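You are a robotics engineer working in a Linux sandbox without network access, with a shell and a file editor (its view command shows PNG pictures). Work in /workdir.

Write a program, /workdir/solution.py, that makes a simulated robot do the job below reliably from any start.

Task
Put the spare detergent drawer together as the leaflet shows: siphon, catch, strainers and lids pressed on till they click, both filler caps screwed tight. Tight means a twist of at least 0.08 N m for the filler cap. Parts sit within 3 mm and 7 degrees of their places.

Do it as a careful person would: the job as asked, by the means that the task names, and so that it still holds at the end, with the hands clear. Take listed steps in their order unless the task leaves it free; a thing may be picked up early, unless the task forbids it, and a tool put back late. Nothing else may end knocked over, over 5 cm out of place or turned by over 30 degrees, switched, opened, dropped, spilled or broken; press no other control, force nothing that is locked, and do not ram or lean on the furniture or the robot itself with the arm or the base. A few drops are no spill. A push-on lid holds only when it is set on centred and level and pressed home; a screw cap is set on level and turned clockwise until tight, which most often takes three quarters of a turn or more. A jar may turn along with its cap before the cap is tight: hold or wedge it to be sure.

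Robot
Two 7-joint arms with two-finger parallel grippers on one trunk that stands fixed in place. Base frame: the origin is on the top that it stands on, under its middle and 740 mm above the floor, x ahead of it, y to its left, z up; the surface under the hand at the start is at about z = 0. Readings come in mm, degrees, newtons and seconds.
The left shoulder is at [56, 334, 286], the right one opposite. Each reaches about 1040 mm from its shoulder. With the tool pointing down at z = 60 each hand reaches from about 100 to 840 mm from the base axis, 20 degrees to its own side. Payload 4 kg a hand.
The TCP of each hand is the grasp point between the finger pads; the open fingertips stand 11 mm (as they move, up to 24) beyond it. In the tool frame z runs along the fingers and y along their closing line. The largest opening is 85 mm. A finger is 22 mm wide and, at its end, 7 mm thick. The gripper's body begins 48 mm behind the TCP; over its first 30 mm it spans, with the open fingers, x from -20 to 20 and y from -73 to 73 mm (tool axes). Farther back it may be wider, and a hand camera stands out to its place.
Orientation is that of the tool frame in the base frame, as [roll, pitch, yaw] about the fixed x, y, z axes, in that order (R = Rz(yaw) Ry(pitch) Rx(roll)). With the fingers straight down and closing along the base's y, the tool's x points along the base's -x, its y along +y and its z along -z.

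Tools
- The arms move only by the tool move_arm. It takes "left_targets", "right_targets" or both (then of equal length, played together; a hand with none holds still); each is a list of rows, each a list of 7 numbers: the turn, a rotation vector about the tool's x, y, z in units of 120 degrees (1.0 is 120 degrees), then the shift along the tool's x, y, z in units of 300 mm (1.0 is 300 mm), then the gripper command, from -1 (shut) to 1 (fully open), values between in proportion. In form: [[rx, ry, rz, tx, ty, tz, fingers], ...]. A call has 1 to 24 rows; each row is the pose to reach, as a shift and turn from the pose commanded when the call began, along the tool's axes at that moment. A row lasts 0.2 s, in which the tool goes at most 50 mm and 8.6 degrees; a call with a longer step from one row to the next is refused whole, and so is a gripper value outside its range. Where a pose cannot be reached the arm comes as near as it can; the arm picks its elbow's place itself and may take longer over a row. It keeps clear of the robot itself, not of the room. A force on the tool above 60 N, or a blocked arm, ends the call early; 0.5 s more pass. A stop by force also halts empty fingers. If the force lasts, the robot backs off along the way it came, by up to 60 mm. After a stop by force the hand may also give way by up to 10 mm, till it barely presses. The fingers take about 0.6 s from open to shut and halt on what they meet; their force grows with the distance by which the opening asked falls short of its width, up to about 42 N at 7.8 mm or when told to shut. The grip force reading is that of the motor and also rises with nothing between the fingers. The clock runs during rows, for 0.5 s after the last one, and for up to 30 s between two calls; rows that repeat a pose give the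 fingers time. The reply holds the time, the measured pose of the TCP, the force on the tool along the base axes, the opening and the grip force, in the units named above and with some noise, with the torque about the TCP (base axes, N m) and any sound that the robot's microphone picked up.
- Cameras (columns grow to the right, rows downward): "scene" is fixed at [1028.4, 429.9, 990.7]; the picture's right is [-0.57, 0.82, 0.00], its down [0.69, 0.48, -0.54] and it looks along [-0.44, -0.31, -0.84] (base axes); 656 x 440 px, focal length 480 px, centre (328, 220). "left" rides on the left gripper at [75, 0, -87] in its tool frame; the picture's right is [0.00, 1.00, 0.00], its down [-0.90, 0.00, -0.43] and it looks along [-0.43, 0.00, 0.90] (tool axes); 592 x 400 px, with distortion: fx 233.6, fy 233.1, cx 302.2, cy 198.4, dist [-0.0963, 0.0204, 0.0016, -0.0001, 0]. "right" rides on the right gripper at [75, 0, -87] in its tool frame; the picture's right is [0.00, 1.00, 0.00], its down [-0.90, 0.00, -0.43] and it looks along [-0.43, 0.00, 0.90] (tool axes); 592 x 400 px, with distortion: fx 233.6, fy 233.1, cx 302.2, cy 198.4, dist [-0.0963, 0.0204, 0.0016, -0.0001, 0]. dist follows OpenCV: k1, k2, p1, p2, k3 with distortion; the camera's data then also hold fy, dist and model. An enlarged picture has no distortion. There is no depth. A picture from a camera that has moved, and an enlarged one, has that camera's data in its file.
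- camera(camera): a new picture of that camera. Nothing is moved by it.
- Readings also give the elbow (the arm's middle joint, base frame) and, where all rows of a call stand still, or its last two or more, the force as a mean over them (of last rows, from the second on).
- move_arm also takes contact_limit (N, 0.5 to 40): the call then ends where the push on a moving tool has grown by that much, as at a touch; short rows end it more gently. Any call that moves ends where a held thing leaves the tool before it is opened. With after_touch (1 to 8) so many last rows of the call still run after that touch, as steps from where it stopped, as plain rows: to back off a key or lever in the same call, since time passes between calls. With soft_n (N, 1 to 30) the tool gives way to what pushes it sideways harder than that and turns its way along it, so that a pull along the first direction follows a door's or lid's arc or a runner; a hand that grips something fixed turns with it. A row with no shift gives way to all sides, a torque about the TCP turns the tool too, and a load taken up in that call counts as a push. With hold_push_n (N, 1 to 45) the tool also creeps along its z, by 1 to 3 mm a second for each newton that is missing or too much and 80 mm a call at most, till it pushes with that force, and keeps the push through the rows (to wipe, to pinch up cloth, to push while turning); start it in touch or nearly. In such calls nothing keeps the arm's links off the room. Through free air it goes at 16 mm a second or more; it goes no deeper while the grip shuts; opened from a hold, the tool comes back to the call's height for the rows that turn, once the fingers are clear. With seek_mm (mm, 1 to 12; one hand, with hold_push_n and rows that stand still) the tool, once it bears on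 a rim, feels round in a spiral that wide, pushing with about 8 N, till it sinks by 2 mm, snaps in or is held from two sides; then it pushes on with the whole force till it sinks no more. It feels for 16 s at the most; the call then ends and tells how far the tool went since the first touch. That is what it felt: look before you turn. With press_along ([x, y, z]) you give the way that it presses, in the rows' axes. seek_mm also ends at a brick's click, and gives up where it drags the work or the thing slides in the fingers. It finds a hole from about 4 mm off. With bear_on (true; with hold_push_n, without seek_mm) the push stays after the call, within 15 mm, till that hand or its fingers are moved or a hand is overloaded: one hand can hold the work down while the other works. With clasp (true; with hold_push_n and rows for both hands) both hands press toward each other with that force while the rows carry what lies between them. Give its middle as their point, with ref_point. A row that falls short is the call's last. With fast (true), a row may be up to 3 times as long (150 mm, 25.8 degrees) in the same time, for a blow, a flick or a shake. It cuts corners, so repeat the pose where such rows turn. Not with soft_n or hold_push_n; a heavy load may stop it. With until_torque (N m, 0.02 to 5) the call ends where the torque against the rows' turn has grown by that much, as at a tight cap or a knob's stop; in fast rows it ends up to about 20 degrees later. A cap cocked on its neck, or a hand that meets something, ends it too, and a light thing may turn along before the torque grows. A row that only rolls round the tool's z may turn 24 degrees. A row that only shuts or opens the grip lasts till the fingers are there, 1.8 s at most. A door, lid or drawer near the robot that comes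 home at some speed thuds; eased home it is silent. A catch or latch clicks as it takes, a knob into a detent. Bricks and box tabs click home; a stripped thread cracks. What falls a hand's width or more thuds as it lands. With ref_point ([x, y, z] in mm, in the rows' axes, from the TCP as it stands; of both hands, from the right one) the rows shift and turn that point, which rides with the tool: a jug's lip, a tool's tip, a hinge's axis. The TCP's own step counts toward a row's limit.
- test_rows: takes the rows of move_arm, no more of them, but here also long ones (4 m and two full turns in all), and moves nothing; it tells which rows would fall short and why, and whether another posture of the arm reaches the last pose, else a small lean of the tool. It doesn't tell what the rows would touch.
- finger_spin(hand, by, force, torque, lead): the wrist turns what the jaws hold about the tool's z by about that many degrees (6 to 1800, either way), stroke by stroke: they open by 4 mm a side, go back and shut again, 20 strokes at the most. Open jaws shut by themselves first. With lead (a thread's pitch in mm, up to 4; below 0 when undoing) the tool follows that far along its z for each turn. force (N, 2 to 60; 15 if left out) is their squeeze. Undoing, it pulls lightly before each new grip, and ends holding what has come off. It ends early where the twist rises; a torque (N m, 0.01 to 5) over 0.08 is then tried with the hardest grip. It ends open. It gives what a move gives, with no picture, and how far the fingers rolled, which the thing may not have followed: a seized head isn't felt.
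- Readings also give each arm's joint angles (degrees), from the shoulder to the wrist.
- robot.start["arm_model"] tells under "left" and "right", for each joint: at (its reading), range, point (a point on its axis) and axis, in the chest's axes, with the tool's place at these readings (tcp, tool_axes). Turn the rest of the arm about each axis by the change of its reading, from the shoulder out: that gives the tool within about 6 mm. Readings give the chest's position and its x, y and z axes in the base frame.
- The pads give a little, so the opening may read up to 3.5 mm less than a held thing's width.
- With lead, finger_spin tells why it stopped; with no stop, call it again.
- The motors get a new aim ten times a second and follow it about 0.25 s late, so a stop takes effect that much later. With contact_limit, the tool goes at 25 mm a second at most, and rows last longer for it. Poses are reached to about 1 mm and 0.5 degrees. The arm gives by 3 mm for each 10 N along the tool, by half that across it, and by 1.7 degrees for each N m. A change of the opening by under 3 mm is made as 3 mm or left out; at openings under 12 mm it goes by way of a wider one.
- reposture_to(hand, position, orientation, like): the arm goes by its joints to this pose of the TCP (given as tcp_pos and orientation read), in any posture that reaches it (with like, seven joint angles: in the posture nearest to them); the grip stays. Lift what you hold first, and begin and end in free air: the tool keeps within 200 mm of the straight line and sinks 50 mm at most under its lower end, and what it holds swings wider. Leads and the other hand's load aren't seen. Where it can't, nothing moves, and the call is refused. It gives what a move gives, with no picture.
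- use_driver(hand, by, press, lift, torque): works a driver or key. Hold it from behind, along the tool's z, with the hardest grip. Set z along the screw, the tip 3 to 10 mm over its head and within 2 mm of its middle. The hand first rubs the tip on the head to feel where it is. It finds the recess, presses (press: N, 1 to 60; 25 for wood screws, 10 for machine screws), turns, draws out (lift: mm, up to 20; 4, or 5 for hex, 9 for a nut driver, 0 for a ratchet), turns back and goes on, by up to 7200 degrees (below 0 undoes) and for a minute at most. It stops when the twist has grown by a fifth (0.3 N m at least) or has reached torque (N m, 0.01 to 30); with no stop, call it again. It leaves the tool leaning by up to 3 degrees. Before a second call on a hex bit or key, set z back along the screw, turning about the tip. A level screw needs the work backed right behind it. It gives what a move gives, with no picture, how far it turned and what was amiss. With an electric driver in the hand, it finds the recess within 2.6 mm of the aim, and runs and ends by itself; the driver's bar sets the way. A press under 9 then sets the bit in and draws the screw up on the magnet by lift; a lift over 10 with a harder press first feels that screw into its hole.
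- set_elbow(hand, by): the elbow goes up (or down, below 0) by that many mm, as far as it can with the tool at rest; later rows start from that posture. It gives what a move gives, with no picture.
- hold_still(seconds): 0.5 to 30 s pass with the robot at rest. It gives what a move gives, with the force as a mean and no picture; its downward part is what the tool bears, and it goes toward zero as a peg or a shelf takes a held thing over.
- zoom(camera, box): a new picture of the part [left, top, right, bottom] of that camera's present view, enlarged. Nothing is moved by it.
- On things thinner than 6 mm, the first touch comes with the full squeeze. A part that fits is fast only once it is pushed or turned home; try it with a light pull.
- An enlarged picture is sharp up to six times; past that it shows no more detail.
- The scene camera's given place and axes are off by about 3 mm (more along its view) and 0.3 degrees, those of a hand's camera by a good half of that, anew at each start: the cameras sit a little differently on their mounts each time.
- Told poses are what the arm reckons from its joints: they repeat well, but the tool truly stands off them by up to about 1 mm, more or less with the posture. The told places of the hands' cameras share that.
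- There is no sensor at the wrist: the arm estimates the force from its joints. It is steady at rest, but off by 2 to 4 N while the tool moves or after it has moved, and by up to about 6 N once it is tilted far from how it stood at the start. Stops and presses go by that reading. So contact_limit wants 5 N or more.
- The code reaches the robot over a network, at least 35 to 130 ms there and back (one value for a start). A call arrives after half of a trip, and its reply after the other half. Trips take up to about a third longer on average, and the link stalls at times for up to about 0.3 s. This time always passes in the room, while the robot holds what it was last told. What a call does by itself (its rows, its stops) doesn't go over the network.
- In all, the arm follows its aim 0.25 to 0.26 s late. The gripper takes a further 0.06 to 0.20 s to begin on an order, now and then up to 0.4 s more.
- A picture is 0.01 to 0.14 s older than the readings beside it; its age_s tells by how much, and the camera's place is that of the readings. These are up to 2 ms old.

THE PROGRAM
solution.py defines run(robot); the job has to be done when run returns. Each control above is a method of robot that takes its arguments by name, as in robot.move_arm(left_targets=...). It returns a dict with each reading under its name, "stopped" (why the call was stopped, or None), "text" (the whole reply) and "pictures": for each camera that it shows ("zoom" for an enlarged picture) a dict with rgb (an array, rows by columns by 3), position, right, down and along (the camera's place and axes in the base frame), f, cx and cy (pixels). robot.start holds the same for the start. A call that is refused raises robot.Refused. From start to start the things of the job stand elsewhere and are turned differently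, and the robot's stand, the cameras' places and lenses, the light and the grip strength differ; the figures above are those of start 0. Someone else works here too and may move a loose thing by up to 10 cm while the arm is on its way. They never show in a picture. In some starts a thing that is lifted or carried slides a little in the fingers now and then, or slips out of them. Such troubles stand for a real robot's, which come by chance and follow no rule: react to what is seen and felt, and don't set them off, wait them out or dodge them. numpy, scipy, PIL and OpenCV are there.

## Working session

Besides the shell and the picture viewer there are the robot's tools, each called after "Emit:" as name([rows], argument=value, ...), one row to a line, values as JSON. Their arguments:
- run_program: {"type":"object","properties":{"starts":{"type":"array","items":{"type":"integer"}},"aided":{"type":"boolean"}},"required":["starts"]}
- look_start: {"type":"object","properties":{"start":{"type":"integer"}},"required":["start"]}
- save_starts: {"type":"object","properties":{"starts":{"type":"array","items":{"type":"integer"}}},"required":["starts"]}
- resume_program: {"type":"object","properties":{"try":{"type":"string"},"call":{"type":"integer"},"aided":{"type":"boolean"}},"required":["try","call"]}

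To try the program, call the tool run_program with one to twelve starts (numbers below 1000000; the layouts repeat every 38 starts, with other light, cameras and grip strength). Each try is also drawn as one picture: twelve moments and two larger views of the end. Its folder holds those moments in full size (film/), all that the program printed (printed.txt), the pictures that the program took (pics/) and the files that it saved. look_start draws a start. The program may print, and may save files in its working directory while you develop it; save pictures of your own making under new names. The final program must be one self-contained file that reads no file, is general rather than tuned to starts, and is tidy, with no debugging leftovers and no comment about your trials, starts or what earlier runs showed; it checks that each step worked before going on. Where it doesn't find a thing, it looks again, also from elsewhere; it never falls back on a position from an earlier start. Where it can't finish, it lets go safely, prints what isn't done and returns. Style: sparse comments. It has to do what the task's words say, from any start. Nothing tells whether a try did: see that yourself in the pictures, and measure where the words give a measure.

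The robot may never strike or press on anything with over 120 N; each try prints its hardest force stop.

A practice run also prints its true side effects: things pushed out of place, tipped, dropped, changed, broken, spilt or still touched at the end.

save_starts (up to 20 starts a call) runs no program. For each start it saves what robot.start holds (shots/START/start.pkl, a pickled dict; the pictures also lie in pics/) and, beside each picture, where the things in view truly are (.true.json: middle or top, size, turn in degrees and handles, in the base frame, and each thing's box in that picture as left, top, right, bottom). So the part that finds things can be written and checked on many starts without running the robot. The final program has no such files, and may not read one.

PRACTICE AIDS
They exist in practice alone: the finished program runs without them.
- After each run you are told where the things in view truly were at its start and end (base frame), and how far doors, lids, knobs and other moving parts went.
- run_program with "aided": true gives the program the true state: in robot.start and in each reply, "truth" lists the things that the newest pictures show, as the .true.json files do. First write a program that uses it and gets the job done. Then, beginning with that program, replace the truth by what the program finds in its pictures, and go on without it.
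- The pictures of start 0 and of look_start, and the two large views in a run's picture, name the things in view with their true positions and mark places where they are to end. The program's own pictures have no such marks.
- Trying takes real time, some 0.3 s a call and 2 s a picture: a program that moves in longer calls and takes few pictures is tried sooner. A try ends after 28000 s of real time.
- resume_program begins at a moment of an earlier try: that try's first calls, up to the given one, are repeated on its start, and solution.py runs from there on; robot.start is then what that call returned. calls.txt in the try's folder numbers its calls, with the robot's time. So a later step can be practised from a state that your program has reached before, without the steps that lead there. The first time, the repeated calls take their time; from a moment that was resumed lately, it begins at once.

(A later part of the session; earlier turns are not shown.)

View /workdir/v/a.png

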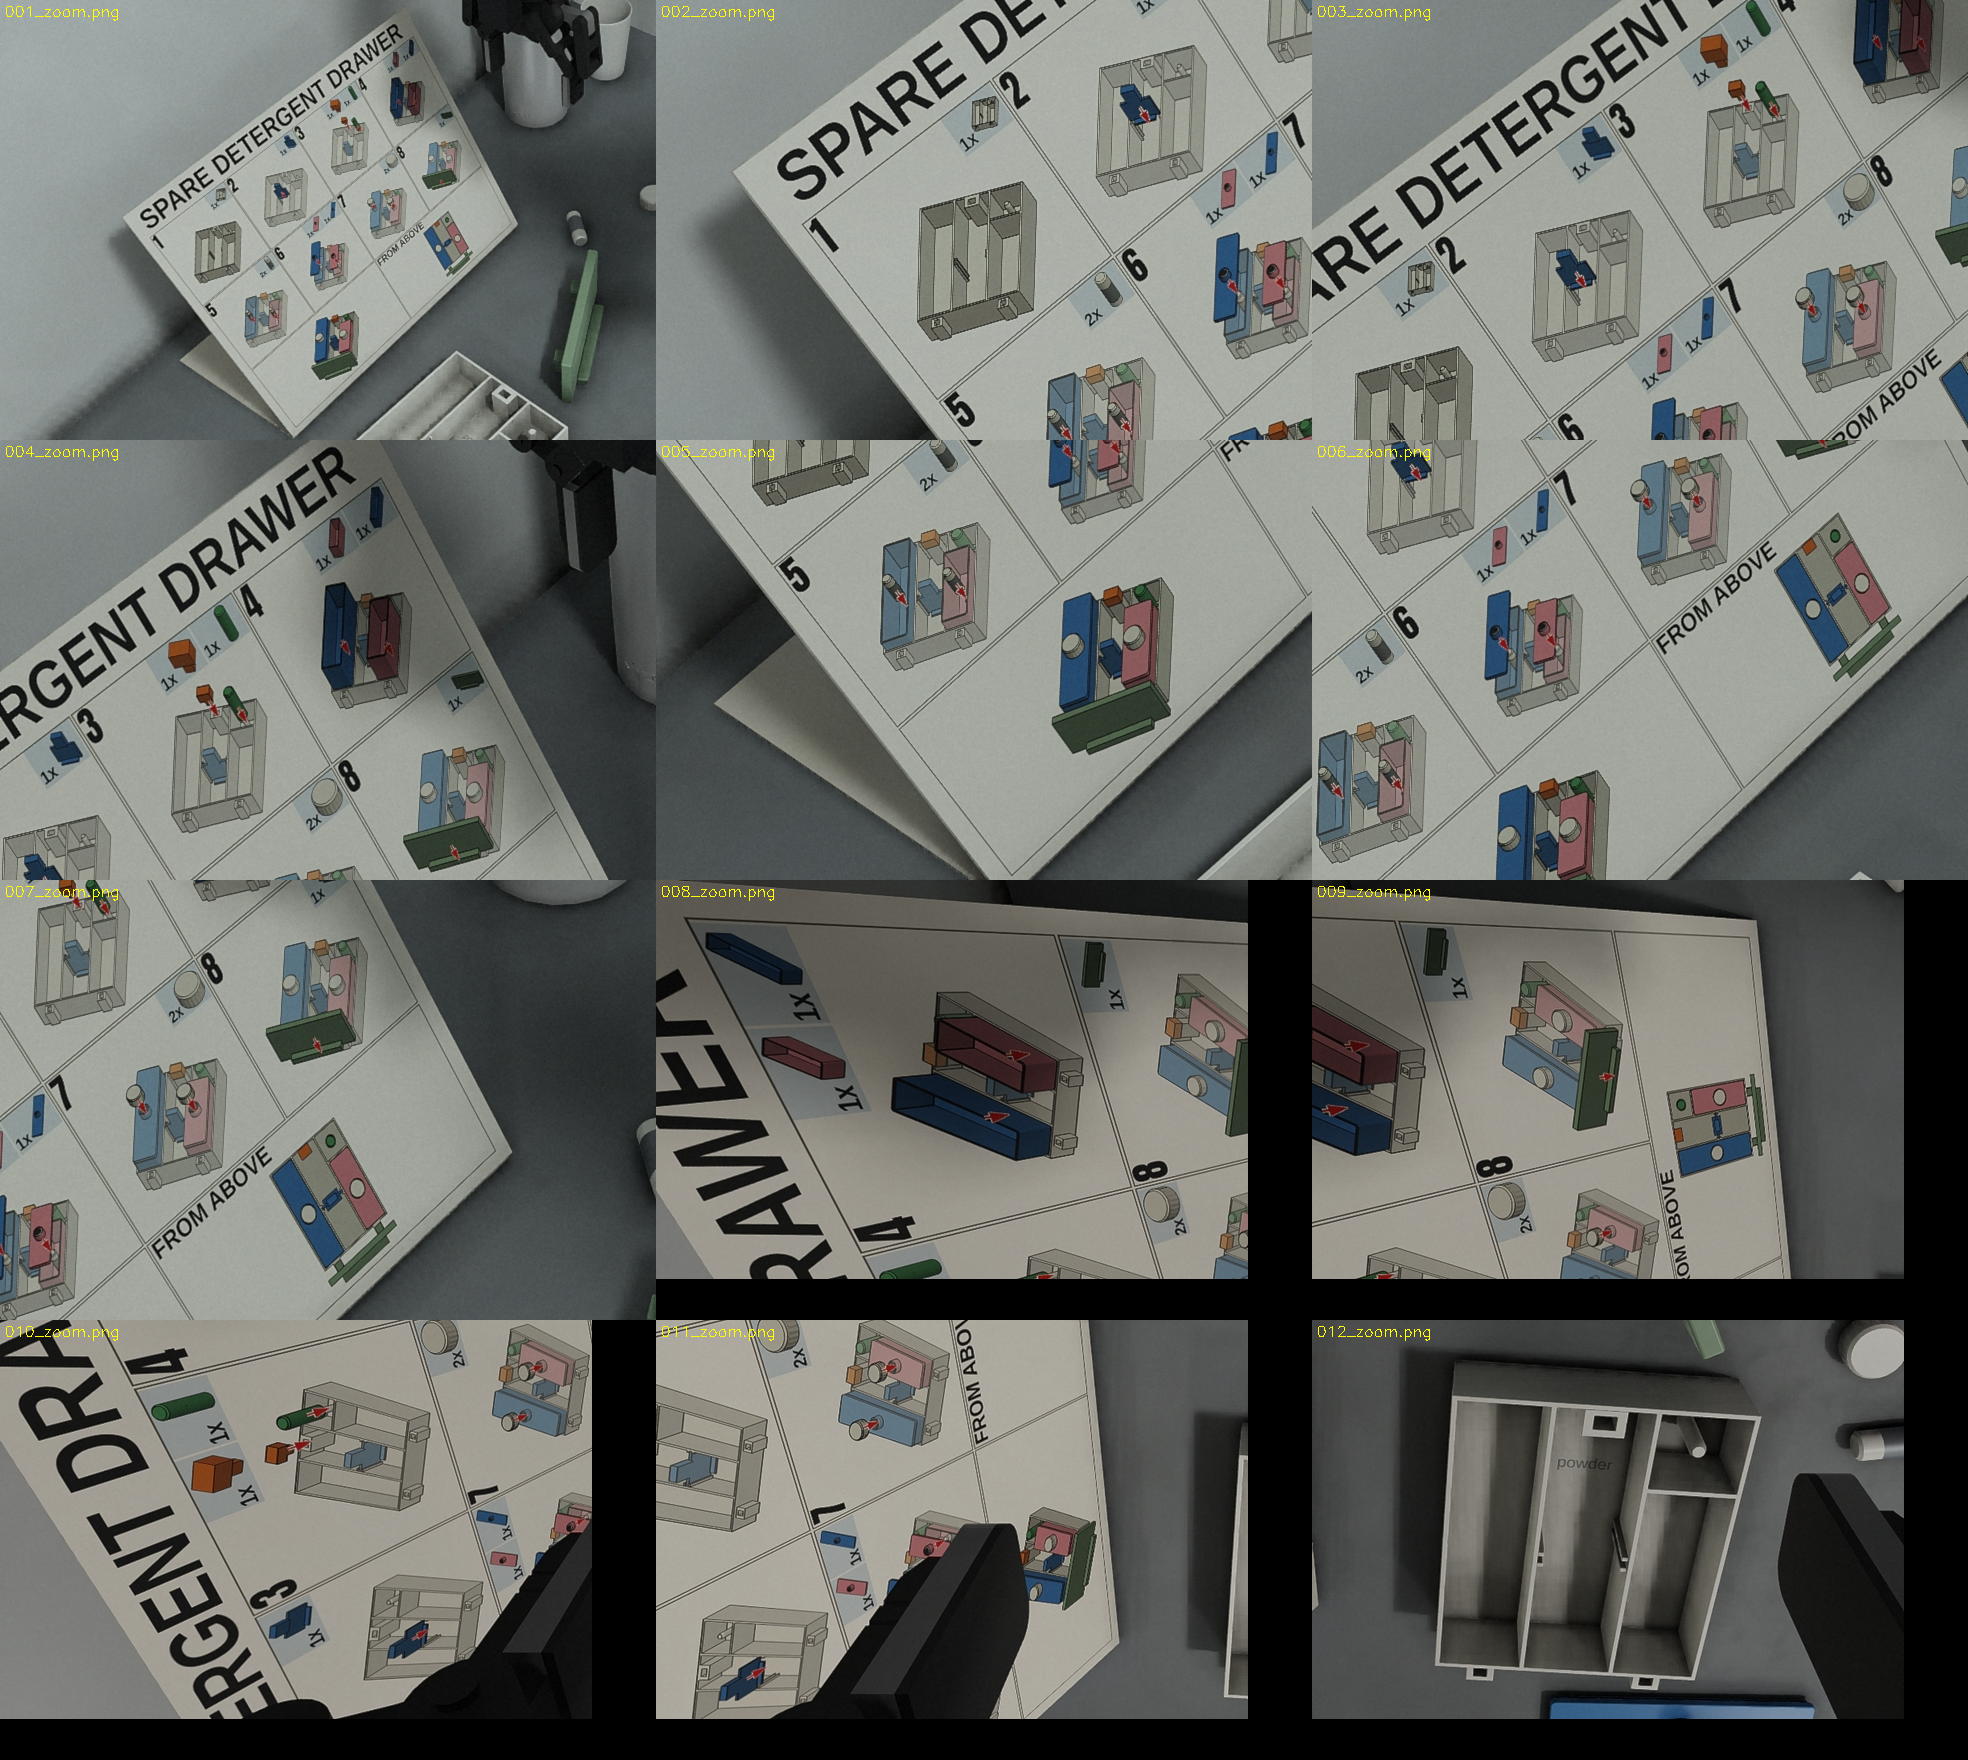

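View /workdir/runs/003_start0/film.png

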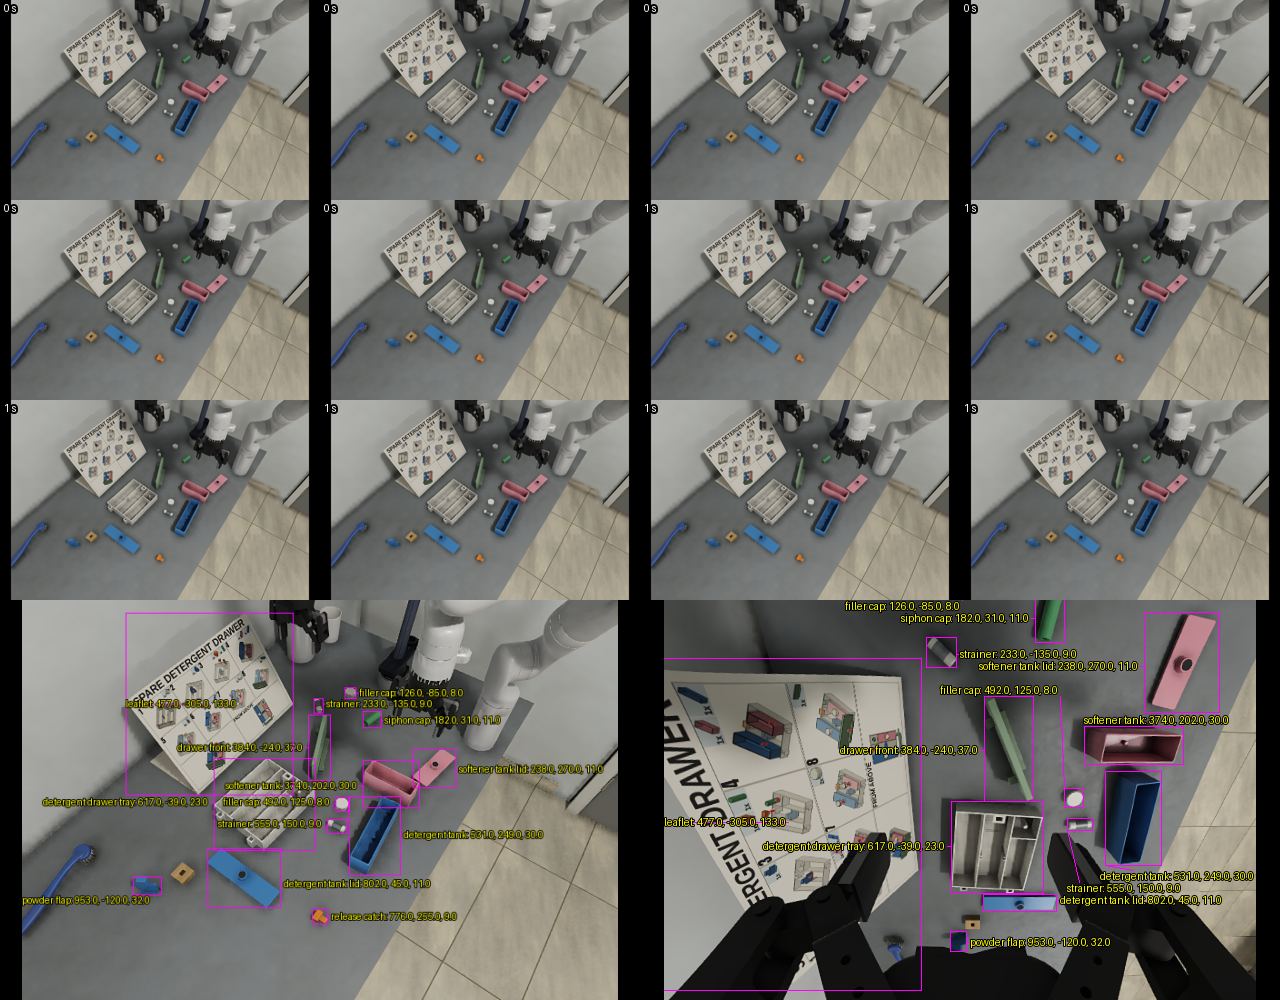

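```bash
cd /workdir; cat > lay.py <<'E'
import json,glob,pickle,numpy as np,cv2
def things(i):
    T={}
    for c in ('scene','left','right'):
        for t in json.load(open(f'shots/{i}/pics/000_{c}.true.json'))['things']:
            T[(t['name'],tuple(t['centre']))]=t
    return list(T.values())
if __name__=='__main__':
    ims=[]
    col={'detergent drawer tray':(255,255,255),'powder flap':(255,200,0),'drawer front':(120,220,120),'detergent tank':(255,80,0),'softener tank':(120,80,255),'siphon cap':(0,200,0),'release catch':(0,140,255),'strainer':(160,160,160),'detergent tank lid':(255,160,80),'filler cap':(255,255,255),'softener tank lid':(200,170,255),'leaflet':(0,255,255)}
    for i in range(38):
        T=things(i); d=pickle.load(open(f'shots/{i}/start.pkl','rb'))
        im=np.zeros((330,390,3),np.uint8); s=0.25
        P=lambda x,y:(int(195-y*s),int(290-x*s))
        for t in T:
            c=t['centre']; sx,sy,sz=t['size']; a=np.radians(t['yaw'])
            if t['tilt']==90: sx,sy=sz,sx
            R=np.array([[np.cos(a),-np.sin(a)],[np.sin(a),np.cos(a)]])
            pts=[P(*(np.array(c[:2])+R@[u*sx/2,v*sy/2])) for u,v in((1,1),(1,-1),(-1,-1),(-1,1))]
            cv2.polylines(im,[np.array(pts)],True,col.get(t['name'],(0,0,255)),1)
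            if 'tray' in t['name']: cv2.line(im,P(*c[:2]),P(*(np.array(c[:2])+R@[0,100])),(0,0,255),1)
        for y in(330,-330): cv2.circle(im,P(60,y),12,(200,200,200),1)
        cv2.circle(im,P(0,0),10,(200,100,100),1)
        cv2.putText(im,f'{i} n={len(T)}',(3,14),0,.5,(0,255,255))
        cv2.rectangle(im,(0,0),(389,329),(60,60,60))
        ims.append(im)
        tr=[t for t in T if 'tray' in t['name']]
        sc=d['pictures']['scene']
        print(i,len(T),tr[0]['centre'],tr[0]['yaw'],tr[0]['size'],d['left_tcp_pos'],d['right_tcp_pos'],d['left_orientation'],d['right_orientation'],d['chest position'],np.round(sc['position']),sc['f'],sc['rgb'].shape,d['pictures']['left']['f'],d['pictures']['left']['rgb'].shape)
    from mont import mont
    mont(ims[:20],5,'v/a.png'); mont(ims[20:],5,'v/b.png')
    S={}
    for i in range(38):
        for t in things(i): S.setdefault(t['name'],set()).add((tuple(t['size']),t['tilt'],tuple(t['foot_top_z'])))
    for k,v in S.items(): print(k,v)
E
python3 lay.py
```

```text
0 14 [617.0, -39.0, 23.0] 86.0 [170.0, 216.0, 45.0] [395.1, 236.5, 309.2] [364.0, -93.9, 347.6] [-180.0, 0.1, 179.9] [179.9, 0.0, -179.9] [0.1, 0.3, 285.7] [1028.  430.  991.] 480.5 (440, 656, 3) 233.6 (400, 592, 3)
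1 15 [331.0, -46.0, 23.0] -149.0 [170.0, 216.0, 45.0] [471.6, 270.9, 316.1] [426.4, -172.3, 311.6] [-179.9, 0.1, -179.9] [180.0, 0.0, -180.0] [-0.1, 0.1, 285.9] [-591. -852.  899.] 604.4 (440, 656, 3) 233.6 (400, 592, 3)
2 16 [318.0, -85.0, 23.0] -85.0 [170.0, 216.0, 45.0] [460.2, 288.5, 299.1] [442.2, -124.2, 300.1] [-180.0, 0.0, -180.0] [-179.9, -0.1, -180.0] [-0.1, -0.1, 285.7] [-14. 420. 949.] 565.3 (440, 656, 3) 233.6 (400, 592, 3)
3 15 [299.0, 71.0, 23.0] -91.0 [170.0, 216.0, 45.0] [418.3, 395.4, 354.3] [452.6, -79.2, 288.7] [-179.9, 0.1, -179.9] [180.0, 0.0, 180.0] [-0.1, -0.1, 285.7] [-703. 1525. 1413.] 604.4 (440, 656, 3) 233.6 (400, 592, 3)
4 16 [257.0, -317.0, 23.0] 90.0 [170.0, 216.0, 45.0] [538.3, -76.5, 306.5] [422.7, -622.2, 254.0] [-180.0, 0.0, -180.0] [-180.0, 0.0, -180.0] [0.0, 0.1, 285.9] [-41. 222. 959.] 393.9 (440, 656, 3) 233.6 (400, 592, 3)
5 14 [385.0, -205.0, 23.0] 124.0 [170.0, 216.0, 45.0] [374.7, -31.2, 350.0] [495.7, -523.2, 249.4] [-179.9, -0.1, -180.0] [180.0, 0.0, 180.0] [0.1, -0.0, 285.9] [ 852. -897.  710.] 484.3 (440, 656, 3) 233.6 (400, 592, 3)
6 16 [291.0, -128.0, 23.0] -84.0 [170.0, 216.0, 45.0] [419.3, 189.1, 338.4] [482.8, -250.6, 317.1] [180.0, 0.1, 180.0] [-180.0, 0.1, 179.9] [-0.1, 0.1, 285.8] [-374.  631. 1040.] 604.4 (440, 656, 3) 233.6 (400, 592, 3)
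7 16 [339.0, -47.0, 23.0] -99.0 [170.0, 216.0, 45.0] [471.6, 270.3, 248.1] [374.7, -34.5, 331.2] [-179.9, -0.1, -179.9] [180.0, 0.0, -180.0] [0.0, -0.1, 285.9] [-552.  770. 1516.] 604.4 (440, 656, 3) 233.6 (400, 592, 3)
8 16 [365.0, -5.0, 23.0] -108.0 [170.0, 216.0, 45.0] [466.4, 278.7, 254.1] [359.8, -108.1, 353.7] [180.0, 0.0, 180.0] [180.0, -0.2, 179.9] [-0.0, 0.1, 285.8] [ 198. -803.  681.] 482.0 (440, 656, 3) 233.6 (400, 592, 3)
9 15 [310.0, -97.0, 23.0] 100.0 [170.0, 216.0, 45.0] [539.6, 65.0, 324.4] [360.9, -285.0, 345.3] [-179.9, 0.0, -179.8] [-180.0, 0.0, -180.0] [-0.1, 0.0, 285.7] [-212.  318.  792.] 471.9 (440, 656, 3) 233.6 (400, 592, 3)
10 16 [271.0, 164.0, 23.0] 82.0 [170.0, 216.0, 45.0] [420.7, 524.0, 338.1] [368.9, 72.1, 340.4] [180.0, 0.0, -179.9] [180.0, 0.0, -180.0] [0.0, 0.1, 285.7] [-268. 1575.  976.] 604.4 (440, 656, 3) 233.6 (400, 592, 3)
11 16 [263.0, -230.0, 23.0] -87.0 [170.0, 216.0, 45.0] [544.2, -4.8, 286.8] [388.7, -557.9, 296.9] [180.0, 0.1, 180.0] [180.0, 0.0, -179.9] [0.0, 0.0, 285.6] [-413.  687.  905.] 604.4 (440, 656, 3) 233.6 (400, 592, 3)
12 16 [331.0, 112.0, 23.0] -93.0 [170.0, 216.0, 45.0] [415.8, 432.9, 295.8] [370.8, 63.1, 246.2] [-180.0, 0.0, -179.9] [179.9, -0.1, -180.0] [0.0, 0.0, 285.9] [ 343. -700.  551.] 466.2 (440, 656, 3) 233.6 (400, 592, 3)
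13 15 [289.0, 324.0, 23.0] -86.0 [170.0, 216.0, 45.0] [408.7, 475.6, 283.4] [375.7, 21.4, 303.0] [180.0, 0.1, 180.0] [180.0, 0.0, -179.9] [-0.1, 0.2, 285.6] [-691. 1170. 1267.] 604.4 (440, 656, 3) 233.6 (400, 592, 3)
14 16 [312.0, -32.0, 23.0] -91.0 [170.0, 216.0, 45.0] [479.4, 256.1, 251.0] [500.8, -211.2, 301.6] [-180.0, 0.1, 180.0] [-180.0, 0.0, 180.0] [-0.1, 0.0, 285.8] [-575. 1143. 1048.] 604.4 (440, 656, 3) 233.6 (400, 592, 3)
15 16 [284.0, 306.0, 23.0] -101.0 [170.0, 216.0, 45.0] [418.4, 625.5, 277.0] [376.1, 6.6, 287.4] [180.0, 0.0, -180.0] [-180.0, 0.0, 180.0] [0.1, -0.1, 285.8] [-223. -394. 1190.] 604.4 (440, 656, 3) 233.6 (400, 592, 3)
16 15 [296.0, -173.0, 23.0] -87.0 [170.0, 216.0, 45.0] [540.2, 61.3, 302.5] [517.1, -362.1, 275.4] [179.9, 0.1, -179.9] [179.9, 0.0, -180.0] [0.1, -0.1, 285.7] [-13. 409. 871.] 463.7 (440, 656, 3) 233.6 (400, 592, 3)
17 14 [416.0, 171.0, 23.0] -129.0 [170.0, 216.0, 45.0] [424.6, 558.9, 338.8] [375.1, 29.9, 261.0] [180.0, 0.0, -180.0] [-179.9, -0.1, 179.9] [0.0, 0.1, 285.9] [-587. -197. 1030.] 604.4 (440, 656, 3) 233.6 (400, 592, 3)
18 15 [386.0, -166.0, 23.0] 106.0 [170.0, 216.0, 45.0] [538.4, 74.1, 308.3] [413.0, -353.9, 331.9] [-179.9, 0.0, -179.8] [-180.0, 0.1, 180.0] [0.0, 0.0, 285.7] [-411.  678. 1019.] 604.4 (440, 656, 3) 233.6 (400, 592, 3)
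19 16 [283.0, -342.0, 23.0] -90.0 [170.0, 216.0, 45.0] [542.9, -25.9, 292.9] [477.2, -523.4, 321.5] [180.0, 0.0, -180.0] [-180.0, 0.1, 180.0] [0.2, -0.0, 285.6] [ 16. 270. 899.] 467.3 (440, 656, 3) 233.6 (400, 592, 3)
20 16 [375.0, 23.0, 23.0] -88.0 [170.0, 216.0, 45.0] [491.4, 344.4, 256.4] [361.5, -104.2, 351.4] [179.9, 0.0, 179.9] [180.0, 0.0, 180.0] [-0.1, 0.2, 285.5] [-229. -400.  942.] 604.4 (440, 656, 3) 233.6 (400, 592, 3)
21 16 [274.0, -19.0, 23.0] -1.0 [170.0, 216.0, 45.0] [473.3, 267.0, 258.3] [435.8, -148.3, 295.5] [180.0, 0.0, -179.9] [-180.0, 0.1, -180.0] [0.3, 0.1, 285.8] [ 210. -799.  699.] 509.7 (440, 656, 3) 233.6 (400, 592, 3)
22 16 [325.0, 0.0, 23.0] -90.0 [170.0, 216.0, 45.0] [461.6, 285.6, 261.9] [443.3, -121.2, 300.4] [-179.9, 0.0, 179.8] [-179.9, 0.0, 179.8] [0.2, -0.0, 285.9] [-131.  492.  835.] 579.3 (440, 656, 3) 233.6 (400, 592, 3)
23 16 [339.0, 96.0, 23.0] -86.0 [170.0, 216.0, 45.0] [435.9, 463.4, 261.7] [375.9, 26.6, 292.6] [-180.0, 0.0, 180.0] [180.0, -0.1, 179.8] [0.1, -0.1, 285.7] [ 90. 880. 679.] 507.0 (440, 656, 3) 233.6 (400, 592, 3)
24 16 [308.0, 10.0, 23.0] -92.0 [170.0, 216.0, 45.0] [496.7, 221.2, 291.1] [429.7, -163.4, 350.5] [-180.0, 0.0, -179.9] [179.9, 0.0, -180.0] [0.1, -0.1, 285.8] [ 165.   49. 1054.] 518.5 (440, 656, 3) 233.6 (400, 592, 3)
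25 16 [325.0, 0.0, 23.0] -90.0 [170.0, 216.0, 45.0] [485.4, 245.0, 310.8] [435.7, -146.9, 285.6] [-179.9, 0.0, -179.9] [-180.0, 0.0, -180.0] [-0.0, -0.1, 285.9] [ -10.  142. 1138.] 525.5 (440, 656, 3) 233.6 (400, 592, 3)
26 16 [346.0, 99.0, 23.0] -97.0 [170.0, 216.0, 45.0] [437.5, 530.5, 263.3] [376.0, -3.4, 255.6] [-180.0, 0.0, -180.0] [180.0, 0.0, 180.0] [-0.1, -0.0, 285.8] [-600.  747.  966.] 604.4 (440, 656, 3) 233.6 (400, 592, 3)
27 15 [325.0, 100.0, 23.0] -90.0 [170.0, 216.0, 45.0] [434.5, 510.2, 306.9] [375.9, 15.2, 247.5] [-180.0, 0.0, -180.0] [-180.0, 0.0, -180.0] [-0.1, 0.1, 285.8] [-113.  -23. 1097.] 516.6 (440, 656, 3) 233.6 (400, 592, 3)
28 16 [269.0, -337.0, 23.0] -94.0 [170.0, 216.0, 45.0] [377.2, -1.5, 351.2] [430.1, -457.0, 282.3] [-179.9, 0.1, -179.8] [179.9, 0.2, 179.9] [0.2, -0.2, 285.6] [-132. -842.  994.] 448.9 (440, 656, 3) 233.6 (400, 592, 3)
29 15 [288.0, 268.0, 23.0] -87.0 [170.0, 216.0, 45.0] [453.9, 546.5, 347.5] [373.9, 42.6, 273.4] [-180.0, 0.0, -179.9] [180.0, 0.0, -180.0] [-0.2, 0.2, 285.8] [-119. -303.  946.] 415.6 (440, 656, 3) 233.6 (400, 592, 3)
30 16 [325.0, 0.0, 23.0] -90.0 [170.0, 216.0, 45.0] [495.7, 224.5, 252.3] [437.0, -140.3, 348.7] [-179.9, 0.1, -179.9] [179.9, -0.1, -180.0] [0.0, -0.1, 285.8] [  48.  201. 1012.] 547.5 (440, 656, 3) 233.6 (400, 592, 3)
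31 15 [309.0, -77.0, 23.0] -92.0 [170.0, 216.0, 45.0] [432.0, 156.0, 308.0] [415.9, -196.4, 332.9] [-179.9, 0.1, 179.9] [-180.0, 0.0, 180.0] [-0.1, 0.1, 285.7] [ 103. -824.  800.] 470.1 (440, 656, 3) 233.6 (400, 592, 3)
32 14 [395.0, -156.0, 23.0] -37.0 [170.0, 216.0, 45.0] [543.3, -12.1, 293.0] [415.5, -596.3, 341.7] [-180.0, 0.0, 180.0] [180.0, -0.1, 179.9] [-0.3, -0.1, 285.8] [-359.    5.  884.] 559.5 (440, 656, 3) 233.6 (400, 592, 3)
33 16 [284.0, -197.0, 23.0] -86.0 [170.0, 216.0, 45.0] [541.7, 50.9, 299.4] [370.0, -273.7, 340.4] [180.0, 0.1, -179.9] [180.0, 0.1, -180.0] [0.2, 0.1, 285.6] [ 18. 303. 930.] 453.1 (440, 656, 3) 233.6 (400, 592, 3)
34 16 [309.0, 122.0, 23.0] -89.0 [170.0, 216.0, 45.0] [456.2, 626.2, 307.0] [374.5, 31.7, 340.4] [-180.0, 0.0, 179.9] [180.0, 0.0, -179.9] [-0.1, -0.0, 285.7] [-448. 1296. 1223.] 604.4 (440, 656, 3) 233.6 (400, 592, 3)
35 16 [315.0, -99.0, 23.0] -3.0 [170.0, 216.0, 45.0] [414.0, 198.8, 301.7] [438.0, -140.0, 315.9] [-180.0, -0.1, -179.8] [180.0, 0.0, 180.0] [-0.1, -0.1, 285.9] [-191.  321.  892.] 474.6 (440, 656, 3) 233.6 (400, 592, 3)
36 15 [414.0, 278.0, 23.0] -137.0 [170.0, 216.0, 45.0] [433.1, 449.6, 317.8] [373.3, 50.1, 258.6] [179.9, 0.3, 179.8] [-180.0, 0.0, 180.0] [0.2, 0.1, 285.6] [ 627. 1008.  755.] 544.1 (440, 656, 3) 233.6 (400, 592, 3)
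37 15 [345.0, 191.0, 23.0] 90.0 [170.0, 216.0, 45.0] [388.5, 448.4, 325.2] [374.8, 31.6, 353.7] [-180.0, -0.1, 180.0] [180.0, 0.0, -180.0] [-0.0, 0.0, 285.9] [-190. -333.  922.] 401.6 (440, 656, 3) 233.6 (400, 592, 3)
detergent drawer tray {((170.0, 216.0, 45.0), 0, (0.0, 45.0))}
powder flap {((54.0, 22.0, 64.0), 0, (0.0, 64.0))}
drawer front {((180.0, 40.0, 74.0), 0, (0.0, 74.0))}
detergent tank {((50.0, 192.0, 60.0), 0, (0.0, 60.0))}
softener tank {((50.0, 140.0, 60.0), 0, (0.0, 60.0))}
siphon cap {((22.0, 22.0, 60.0), 90, (0.0, 22.0))}
release catch {((26.0, 18.0, 32.0), 90, (0.0, 18.0))}
strainer {((18.0, 18.0, 48.0), 90, (0.0, 18.0))}
detergent tank lid {((50.0, 192.0, 22.0), 0, (0.0, 23.0))}
filler cap {((34.0, 34.0, 16.0), 0, (0.0, 16.0))}
softener tank lid {((50.0, 140.0, 22.0), 0, (0.0, 23.0))}
leaflet {((420.0, 193.0, 265.0), 0, (0.0, 265.0))}
catch block {((40.0, 40.0, 18.0), 0, (0.0, 18.0))}
dish brush {((250.0, 50.0, 39.0), 0, (0.0, 39.0))}
plastic cup {((74.0, 72.0, 100.0), 0, (0.0, 100.0))}
```

View /workdir/v/a.png

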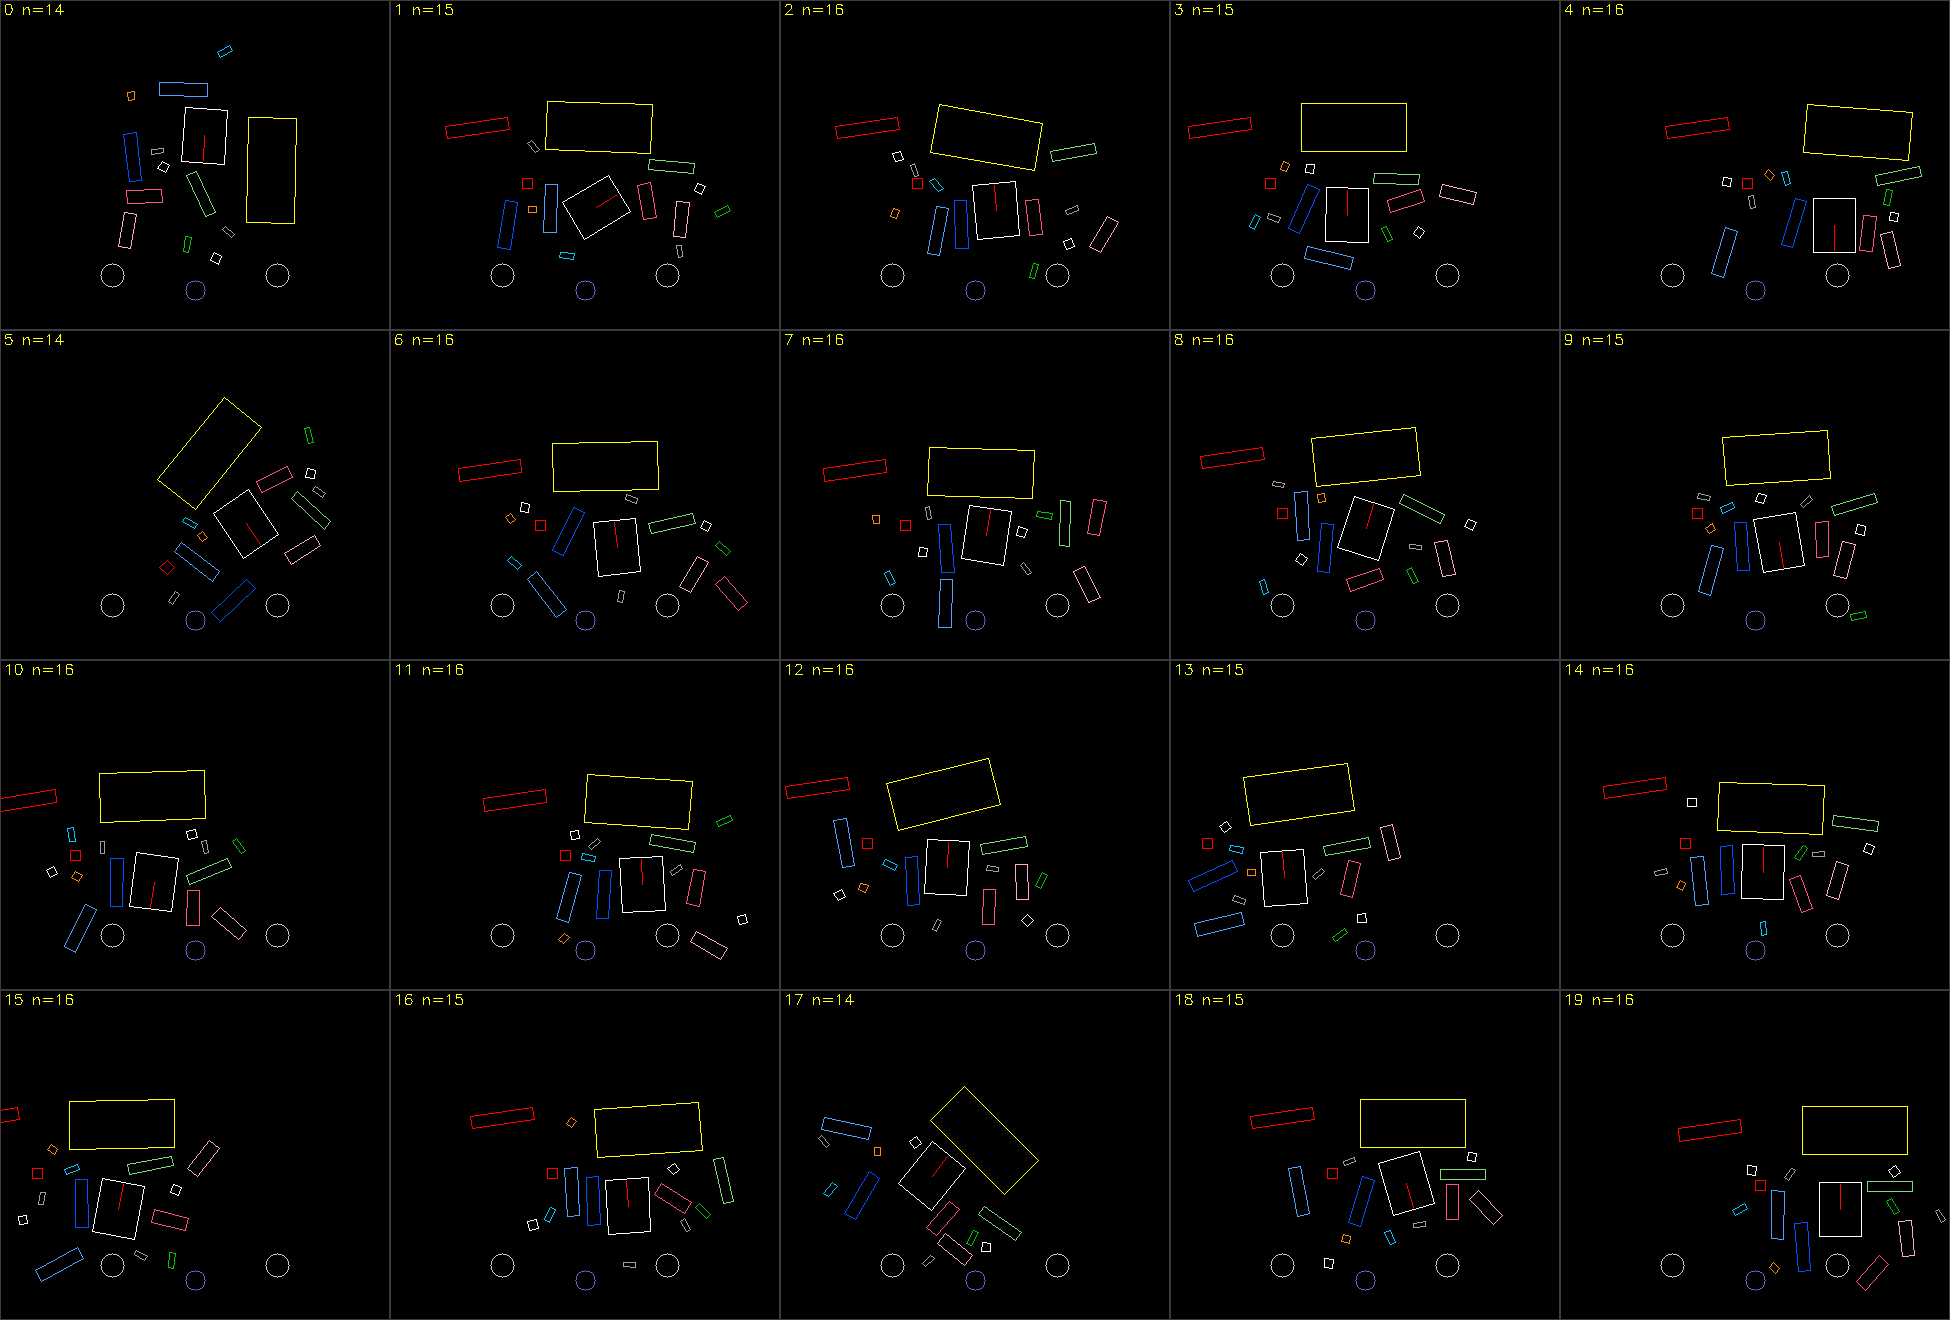

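View /workdir/v/b.png

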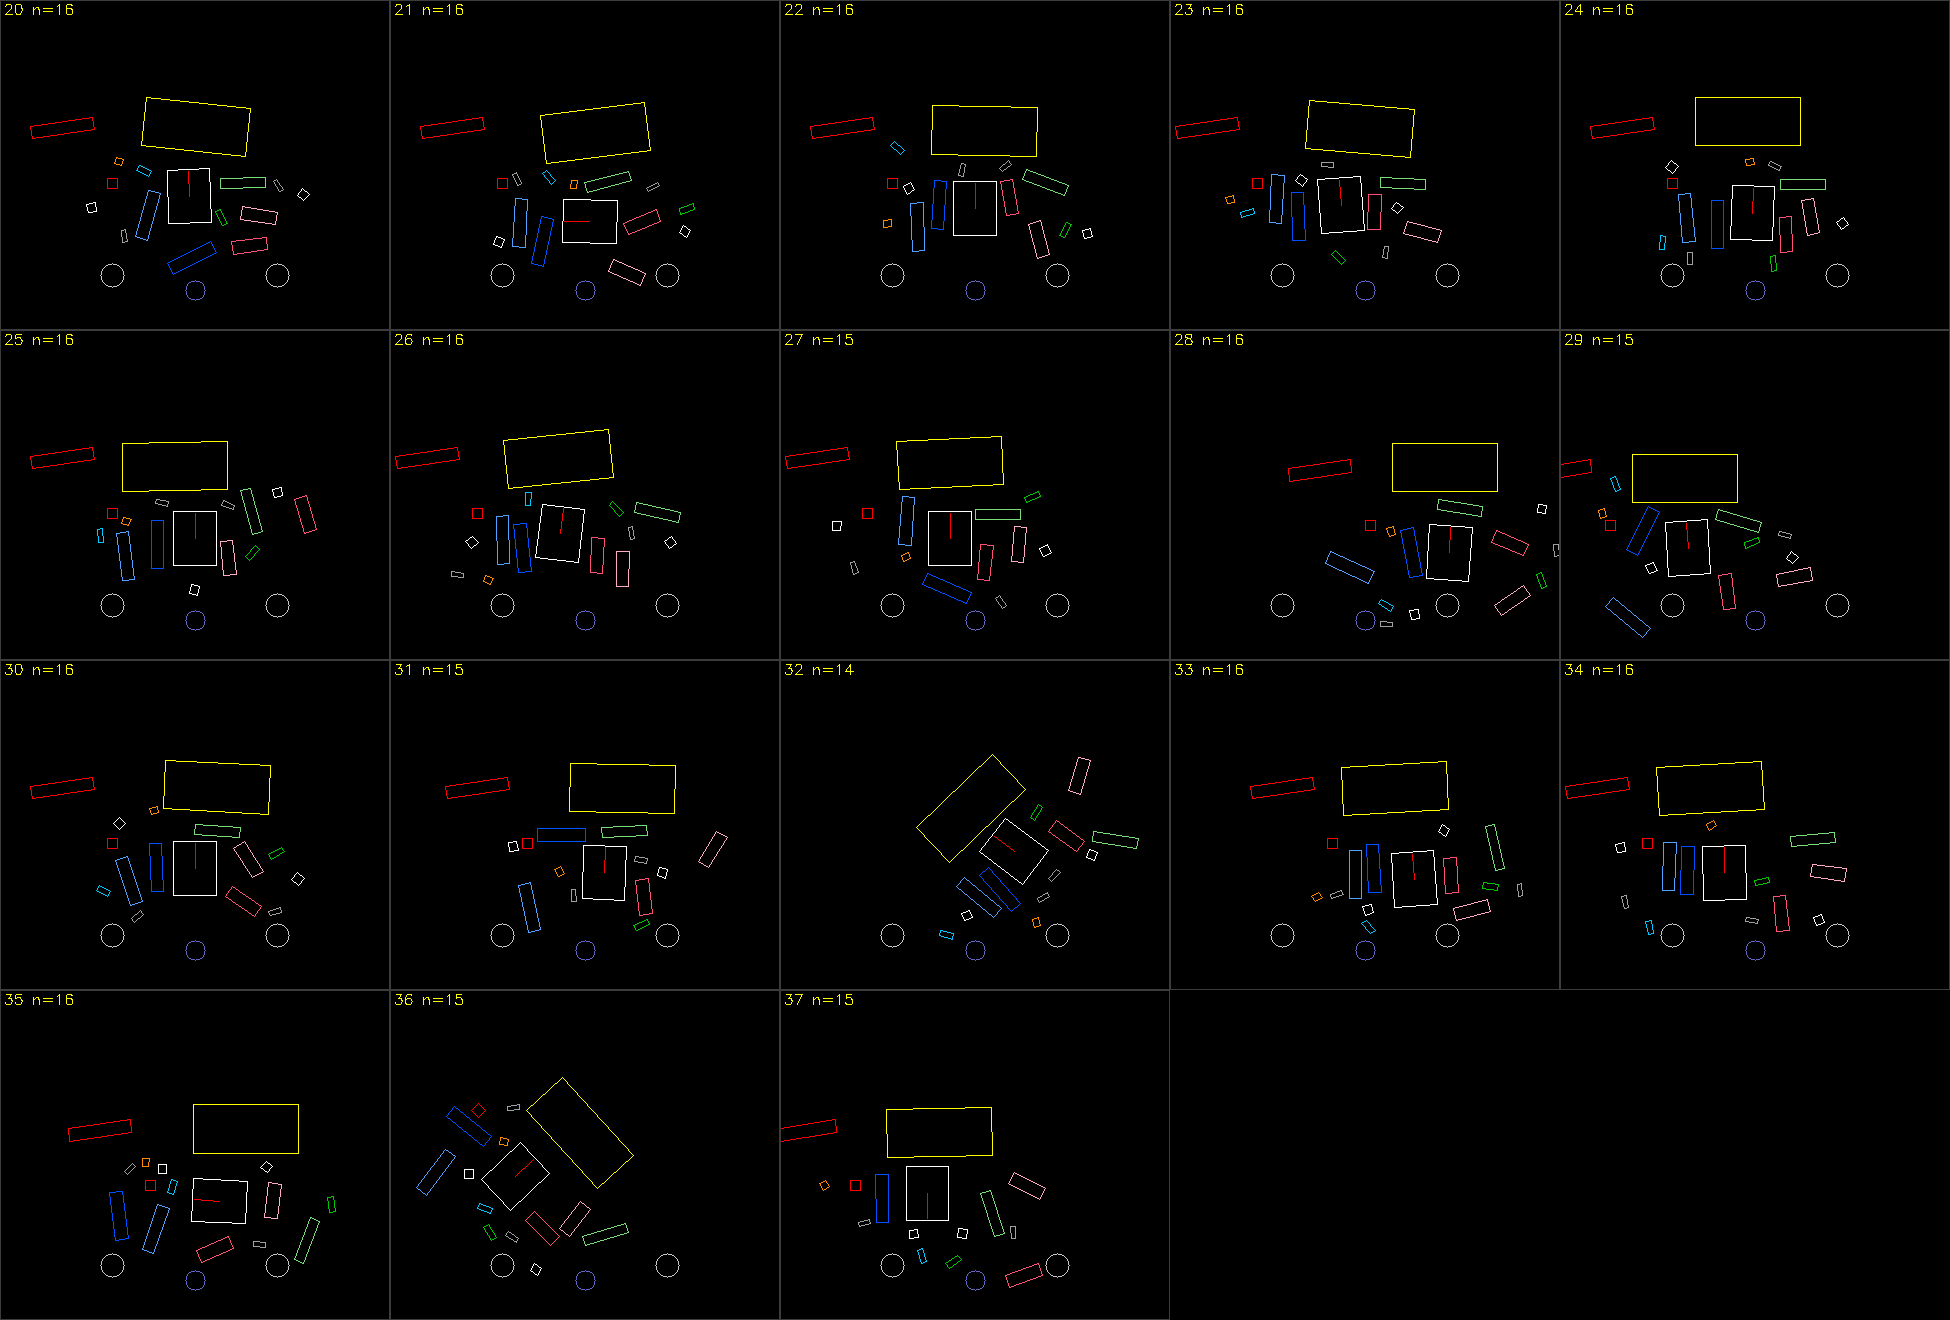

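Emit:
run_program(starts=[22], aided=true)

```text
start 22: the program ran to its end; ended at 4 s after 10 calls; force stops 0; side effects: none; picture: runs/004_start22/film.png
truly, at the start (base frame, mm): detergent drawer tray middle [325.0, 0.0, 23.0], turned -90.0 degrees; powder flap middle [567.0, 311.0, 32.0], turned -133.0 degrees; drawer front middle [430.0, -283.0, 37.0], turned 69.0 degrees; detergent tank middle [340.0, 144.0, 30.0], turned -93.0 degrees; softener tank middle [370.0, -137.0, 30.0], turned 100.0 degrees; siphon cap middle [240.0, -363.0, 11.0], turned 154.0 degrees; release catch middle [266.0, 350.0, 9.0], turned 96.0 degrees; strainer middle [481.0, 51.0, 9.0], turned 169.0 degrees; detergent tank lid middle [252.0, 229.0, 11.0], turned 92.0 degrees; filler cap middle [407.0, 264.0, 8.0], turned 31.0 degrees; strainer middle [495.0, -122.0, 9.0], turned -53.0 degrees; softener tank lid middle [202.0, -255.0, 11.0], turned -75.0 degrees; filler cap middle [226.0, -451.0, 8.0], turned -166.0 degrees; catch block middle [428.0, 330.0, 9.0], turned -90.0 degrees; leaflet middle [636.0, -38.0, 133.0], turned -91.0 degrees; dish brush middle [648.0, 530.0, 20.0], turned -82.0 degrees
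truly, at the end (base frame, mm): detergent drawer tray middle [325.0, 0.0, 23.0], turned -90.0 degrees; powder flap middle [567.0, 311.0, 32.0], turned -133.0 degrees; drawer front middle [430.0, -283.0, 37.0], turned 69.0 degrees; detergent tank middle [340.0, 144.0, 30.0], turned -93.0 degrees; softener tank middle [370.0, -137.0, 30.0], turned 100.0 degrees; siphon cap middle [240.0, -363.0, 11.0], turned 154.0 degrees; release catch middle [266.0, 350.0, 9.0], turned 96.0 degrees; strainer middle [481.0, 51.0, 9.0], turned 169.0 degrees; detergent tank lid middle [252.0, 229.0, 11.0], turned 92.0 degrees; filler cap middle [407.0, 264.0, 8.0], turned 31.0 degrees; strainer middle [495.0, -122.0, 9.0], turned -53.0 degrees; softener tank lid middle [202.0, -255.0, 11.0], turned -75.0 degrees; filler cap middle [226.0, -451.0, 8.0], turned -166.0 degrees; leaflet middle [636.0, -38.0, 133.0], turned -91.0 degrees; catch block middle [428.0, 330.0, 9.0], turned -90.0 degrees; dish brush middle [648.0, 530.0, 20.0], turned -82.0 degrees
rom here)', 'truth': [{'name': 'detergent drawer tray', 'centre': [325.0, 0.0, 23.0], 'size': [170.0, 216.0, 45.0], 'yaw': -90.0, 'tilt': 0, 'foot_top_z': [0.0, 45.0]}, {'name': 'powder flap', 'centre': [567.0, 311.0, 32.0], 'size': [54.0, 22.0, 64.0], 'yaw': -133.0, 'tilt': 0, 'foot_top_z': [0.0, 64.0]}, {'name': 'drawer front', 'centre': [430.0, -283.0, 37.0], 'size': [180.0, 40.0, 74.0], 'yaw': 69.0, 'tilt': 0, 'foot_top_z': [0.0, 74.0]}, {'name': 'detergent tank', 'centre': [340.0, 144.0, 30.0], 'size': [50.0, 192.0, 60.0], 'yaw': -93.0, 'tilt': 0, 'foot_top_z': [0.0, 60.0]}, {'name': 'softener tank', 'centre': [370.0, -137.0, 30.0], 'size': [50.0, 140.0, 60.0], 'yaw': 100.0, 'tilt': 0, 'foot_top_z': [0.0, 60.0]}, {'name': 'siphon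 cap', 'centre': [240.0, -363.0, 11.0], 'size': [22.0, 22.0, 60.0], 'yaw': 154.0, 'tilt': 90, 'foot_top_z': [0.0, 22.0]}, {'name': 'release catch', 'centre': [266.0, 350.0, 9.0], 'size': [26.0, 18.0, 32.0], 'yaw': 96.0, 'tilt': 90, 'foot_top_z': [0.0, 18.0]}, {'name': 'strainer', 'centre': [481.0, 51.0, 9.0], 'size': [18.0, 18.0, 48.0], 'yaw': 169.0, 'tilt': 90, 'foot_top_z': [0.0, 18.0]}, {'name': 'detergent tank lid', 'centre': [252.0, 229.0, 11.0], 'size': [50.0, 192.0, 22.0], 'yaw': 92.0, 'tilt': 0, 'foot_top_z': [0.0, 23.0]}, {'name': 'filler cap', 'centre': [407.0, 264.0, 8.0], 'size': [34.0, 34.0, 16.0], 'yaw': 31.0, 'tilt': 0, 'foot_top_z': [0.0, 16.0]}, {'name': 'strainer', 'centre': [495.0, -122.0, 9.0], 'size': [18.0, 18.0, 48.0], 'yaw': -53.0, 'tilt': 90, 'foot_top_z': [0.0, 18.0]}, {'name': 'softener tank lid', 'centre': [202.0, -255.0, 11.0], 'size': [50.0, 140.0, 22.0], 'yaw': -75.0, 'tilt': 0, 'foot_top_z': [0.0, 23.0]}, {'name': 'filler cap', 'centre': [226.0, -451.0, 8.0], 'size': [34.0, 34.0, 16.0], 'yaw': -166.0, 'tilt': 0, 'foot_top_z': [0.0, 16.0]}, {'name': 'catch block', 'centre': [428.0, 330.0, 9.0], 'size': [40.0, 40.0, 18.0], 'yaw': -90.0, 'tilt': 0, 'foot_top_z': [0.0, 18.0]}, {'name': 'leaflet', 'centre': [636.0, -38.0, 133.0], 'size': [420.0, 193.0, 265.0], 'yaw': -91.0, 'tilt': 0, 'foot_top_z': [0.0, 265.0]}, {'name': 'dish brush', 'centre': [648.0, 530.0, 20.0], 'size': [250.0, 50.0, 39.0], 'yaw': -82.0, 'tilt': 0, 'foot_top_z': [0.0, 39.0], 'handles': [[638.0, 594.0, 13.0]]}], 'pictures': {}}
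go right [377.2   0.  187.7] err [-0.   0.2 -0. ] [-0.3   0.    0.04] None [19.5, 36.6, -37.9, 87.0, 16.0, 69.1, 120.9]
5.044284343719482
taken dict_keys(['stopped', 'text', 'taken', 'truth', 'pictures'])
```

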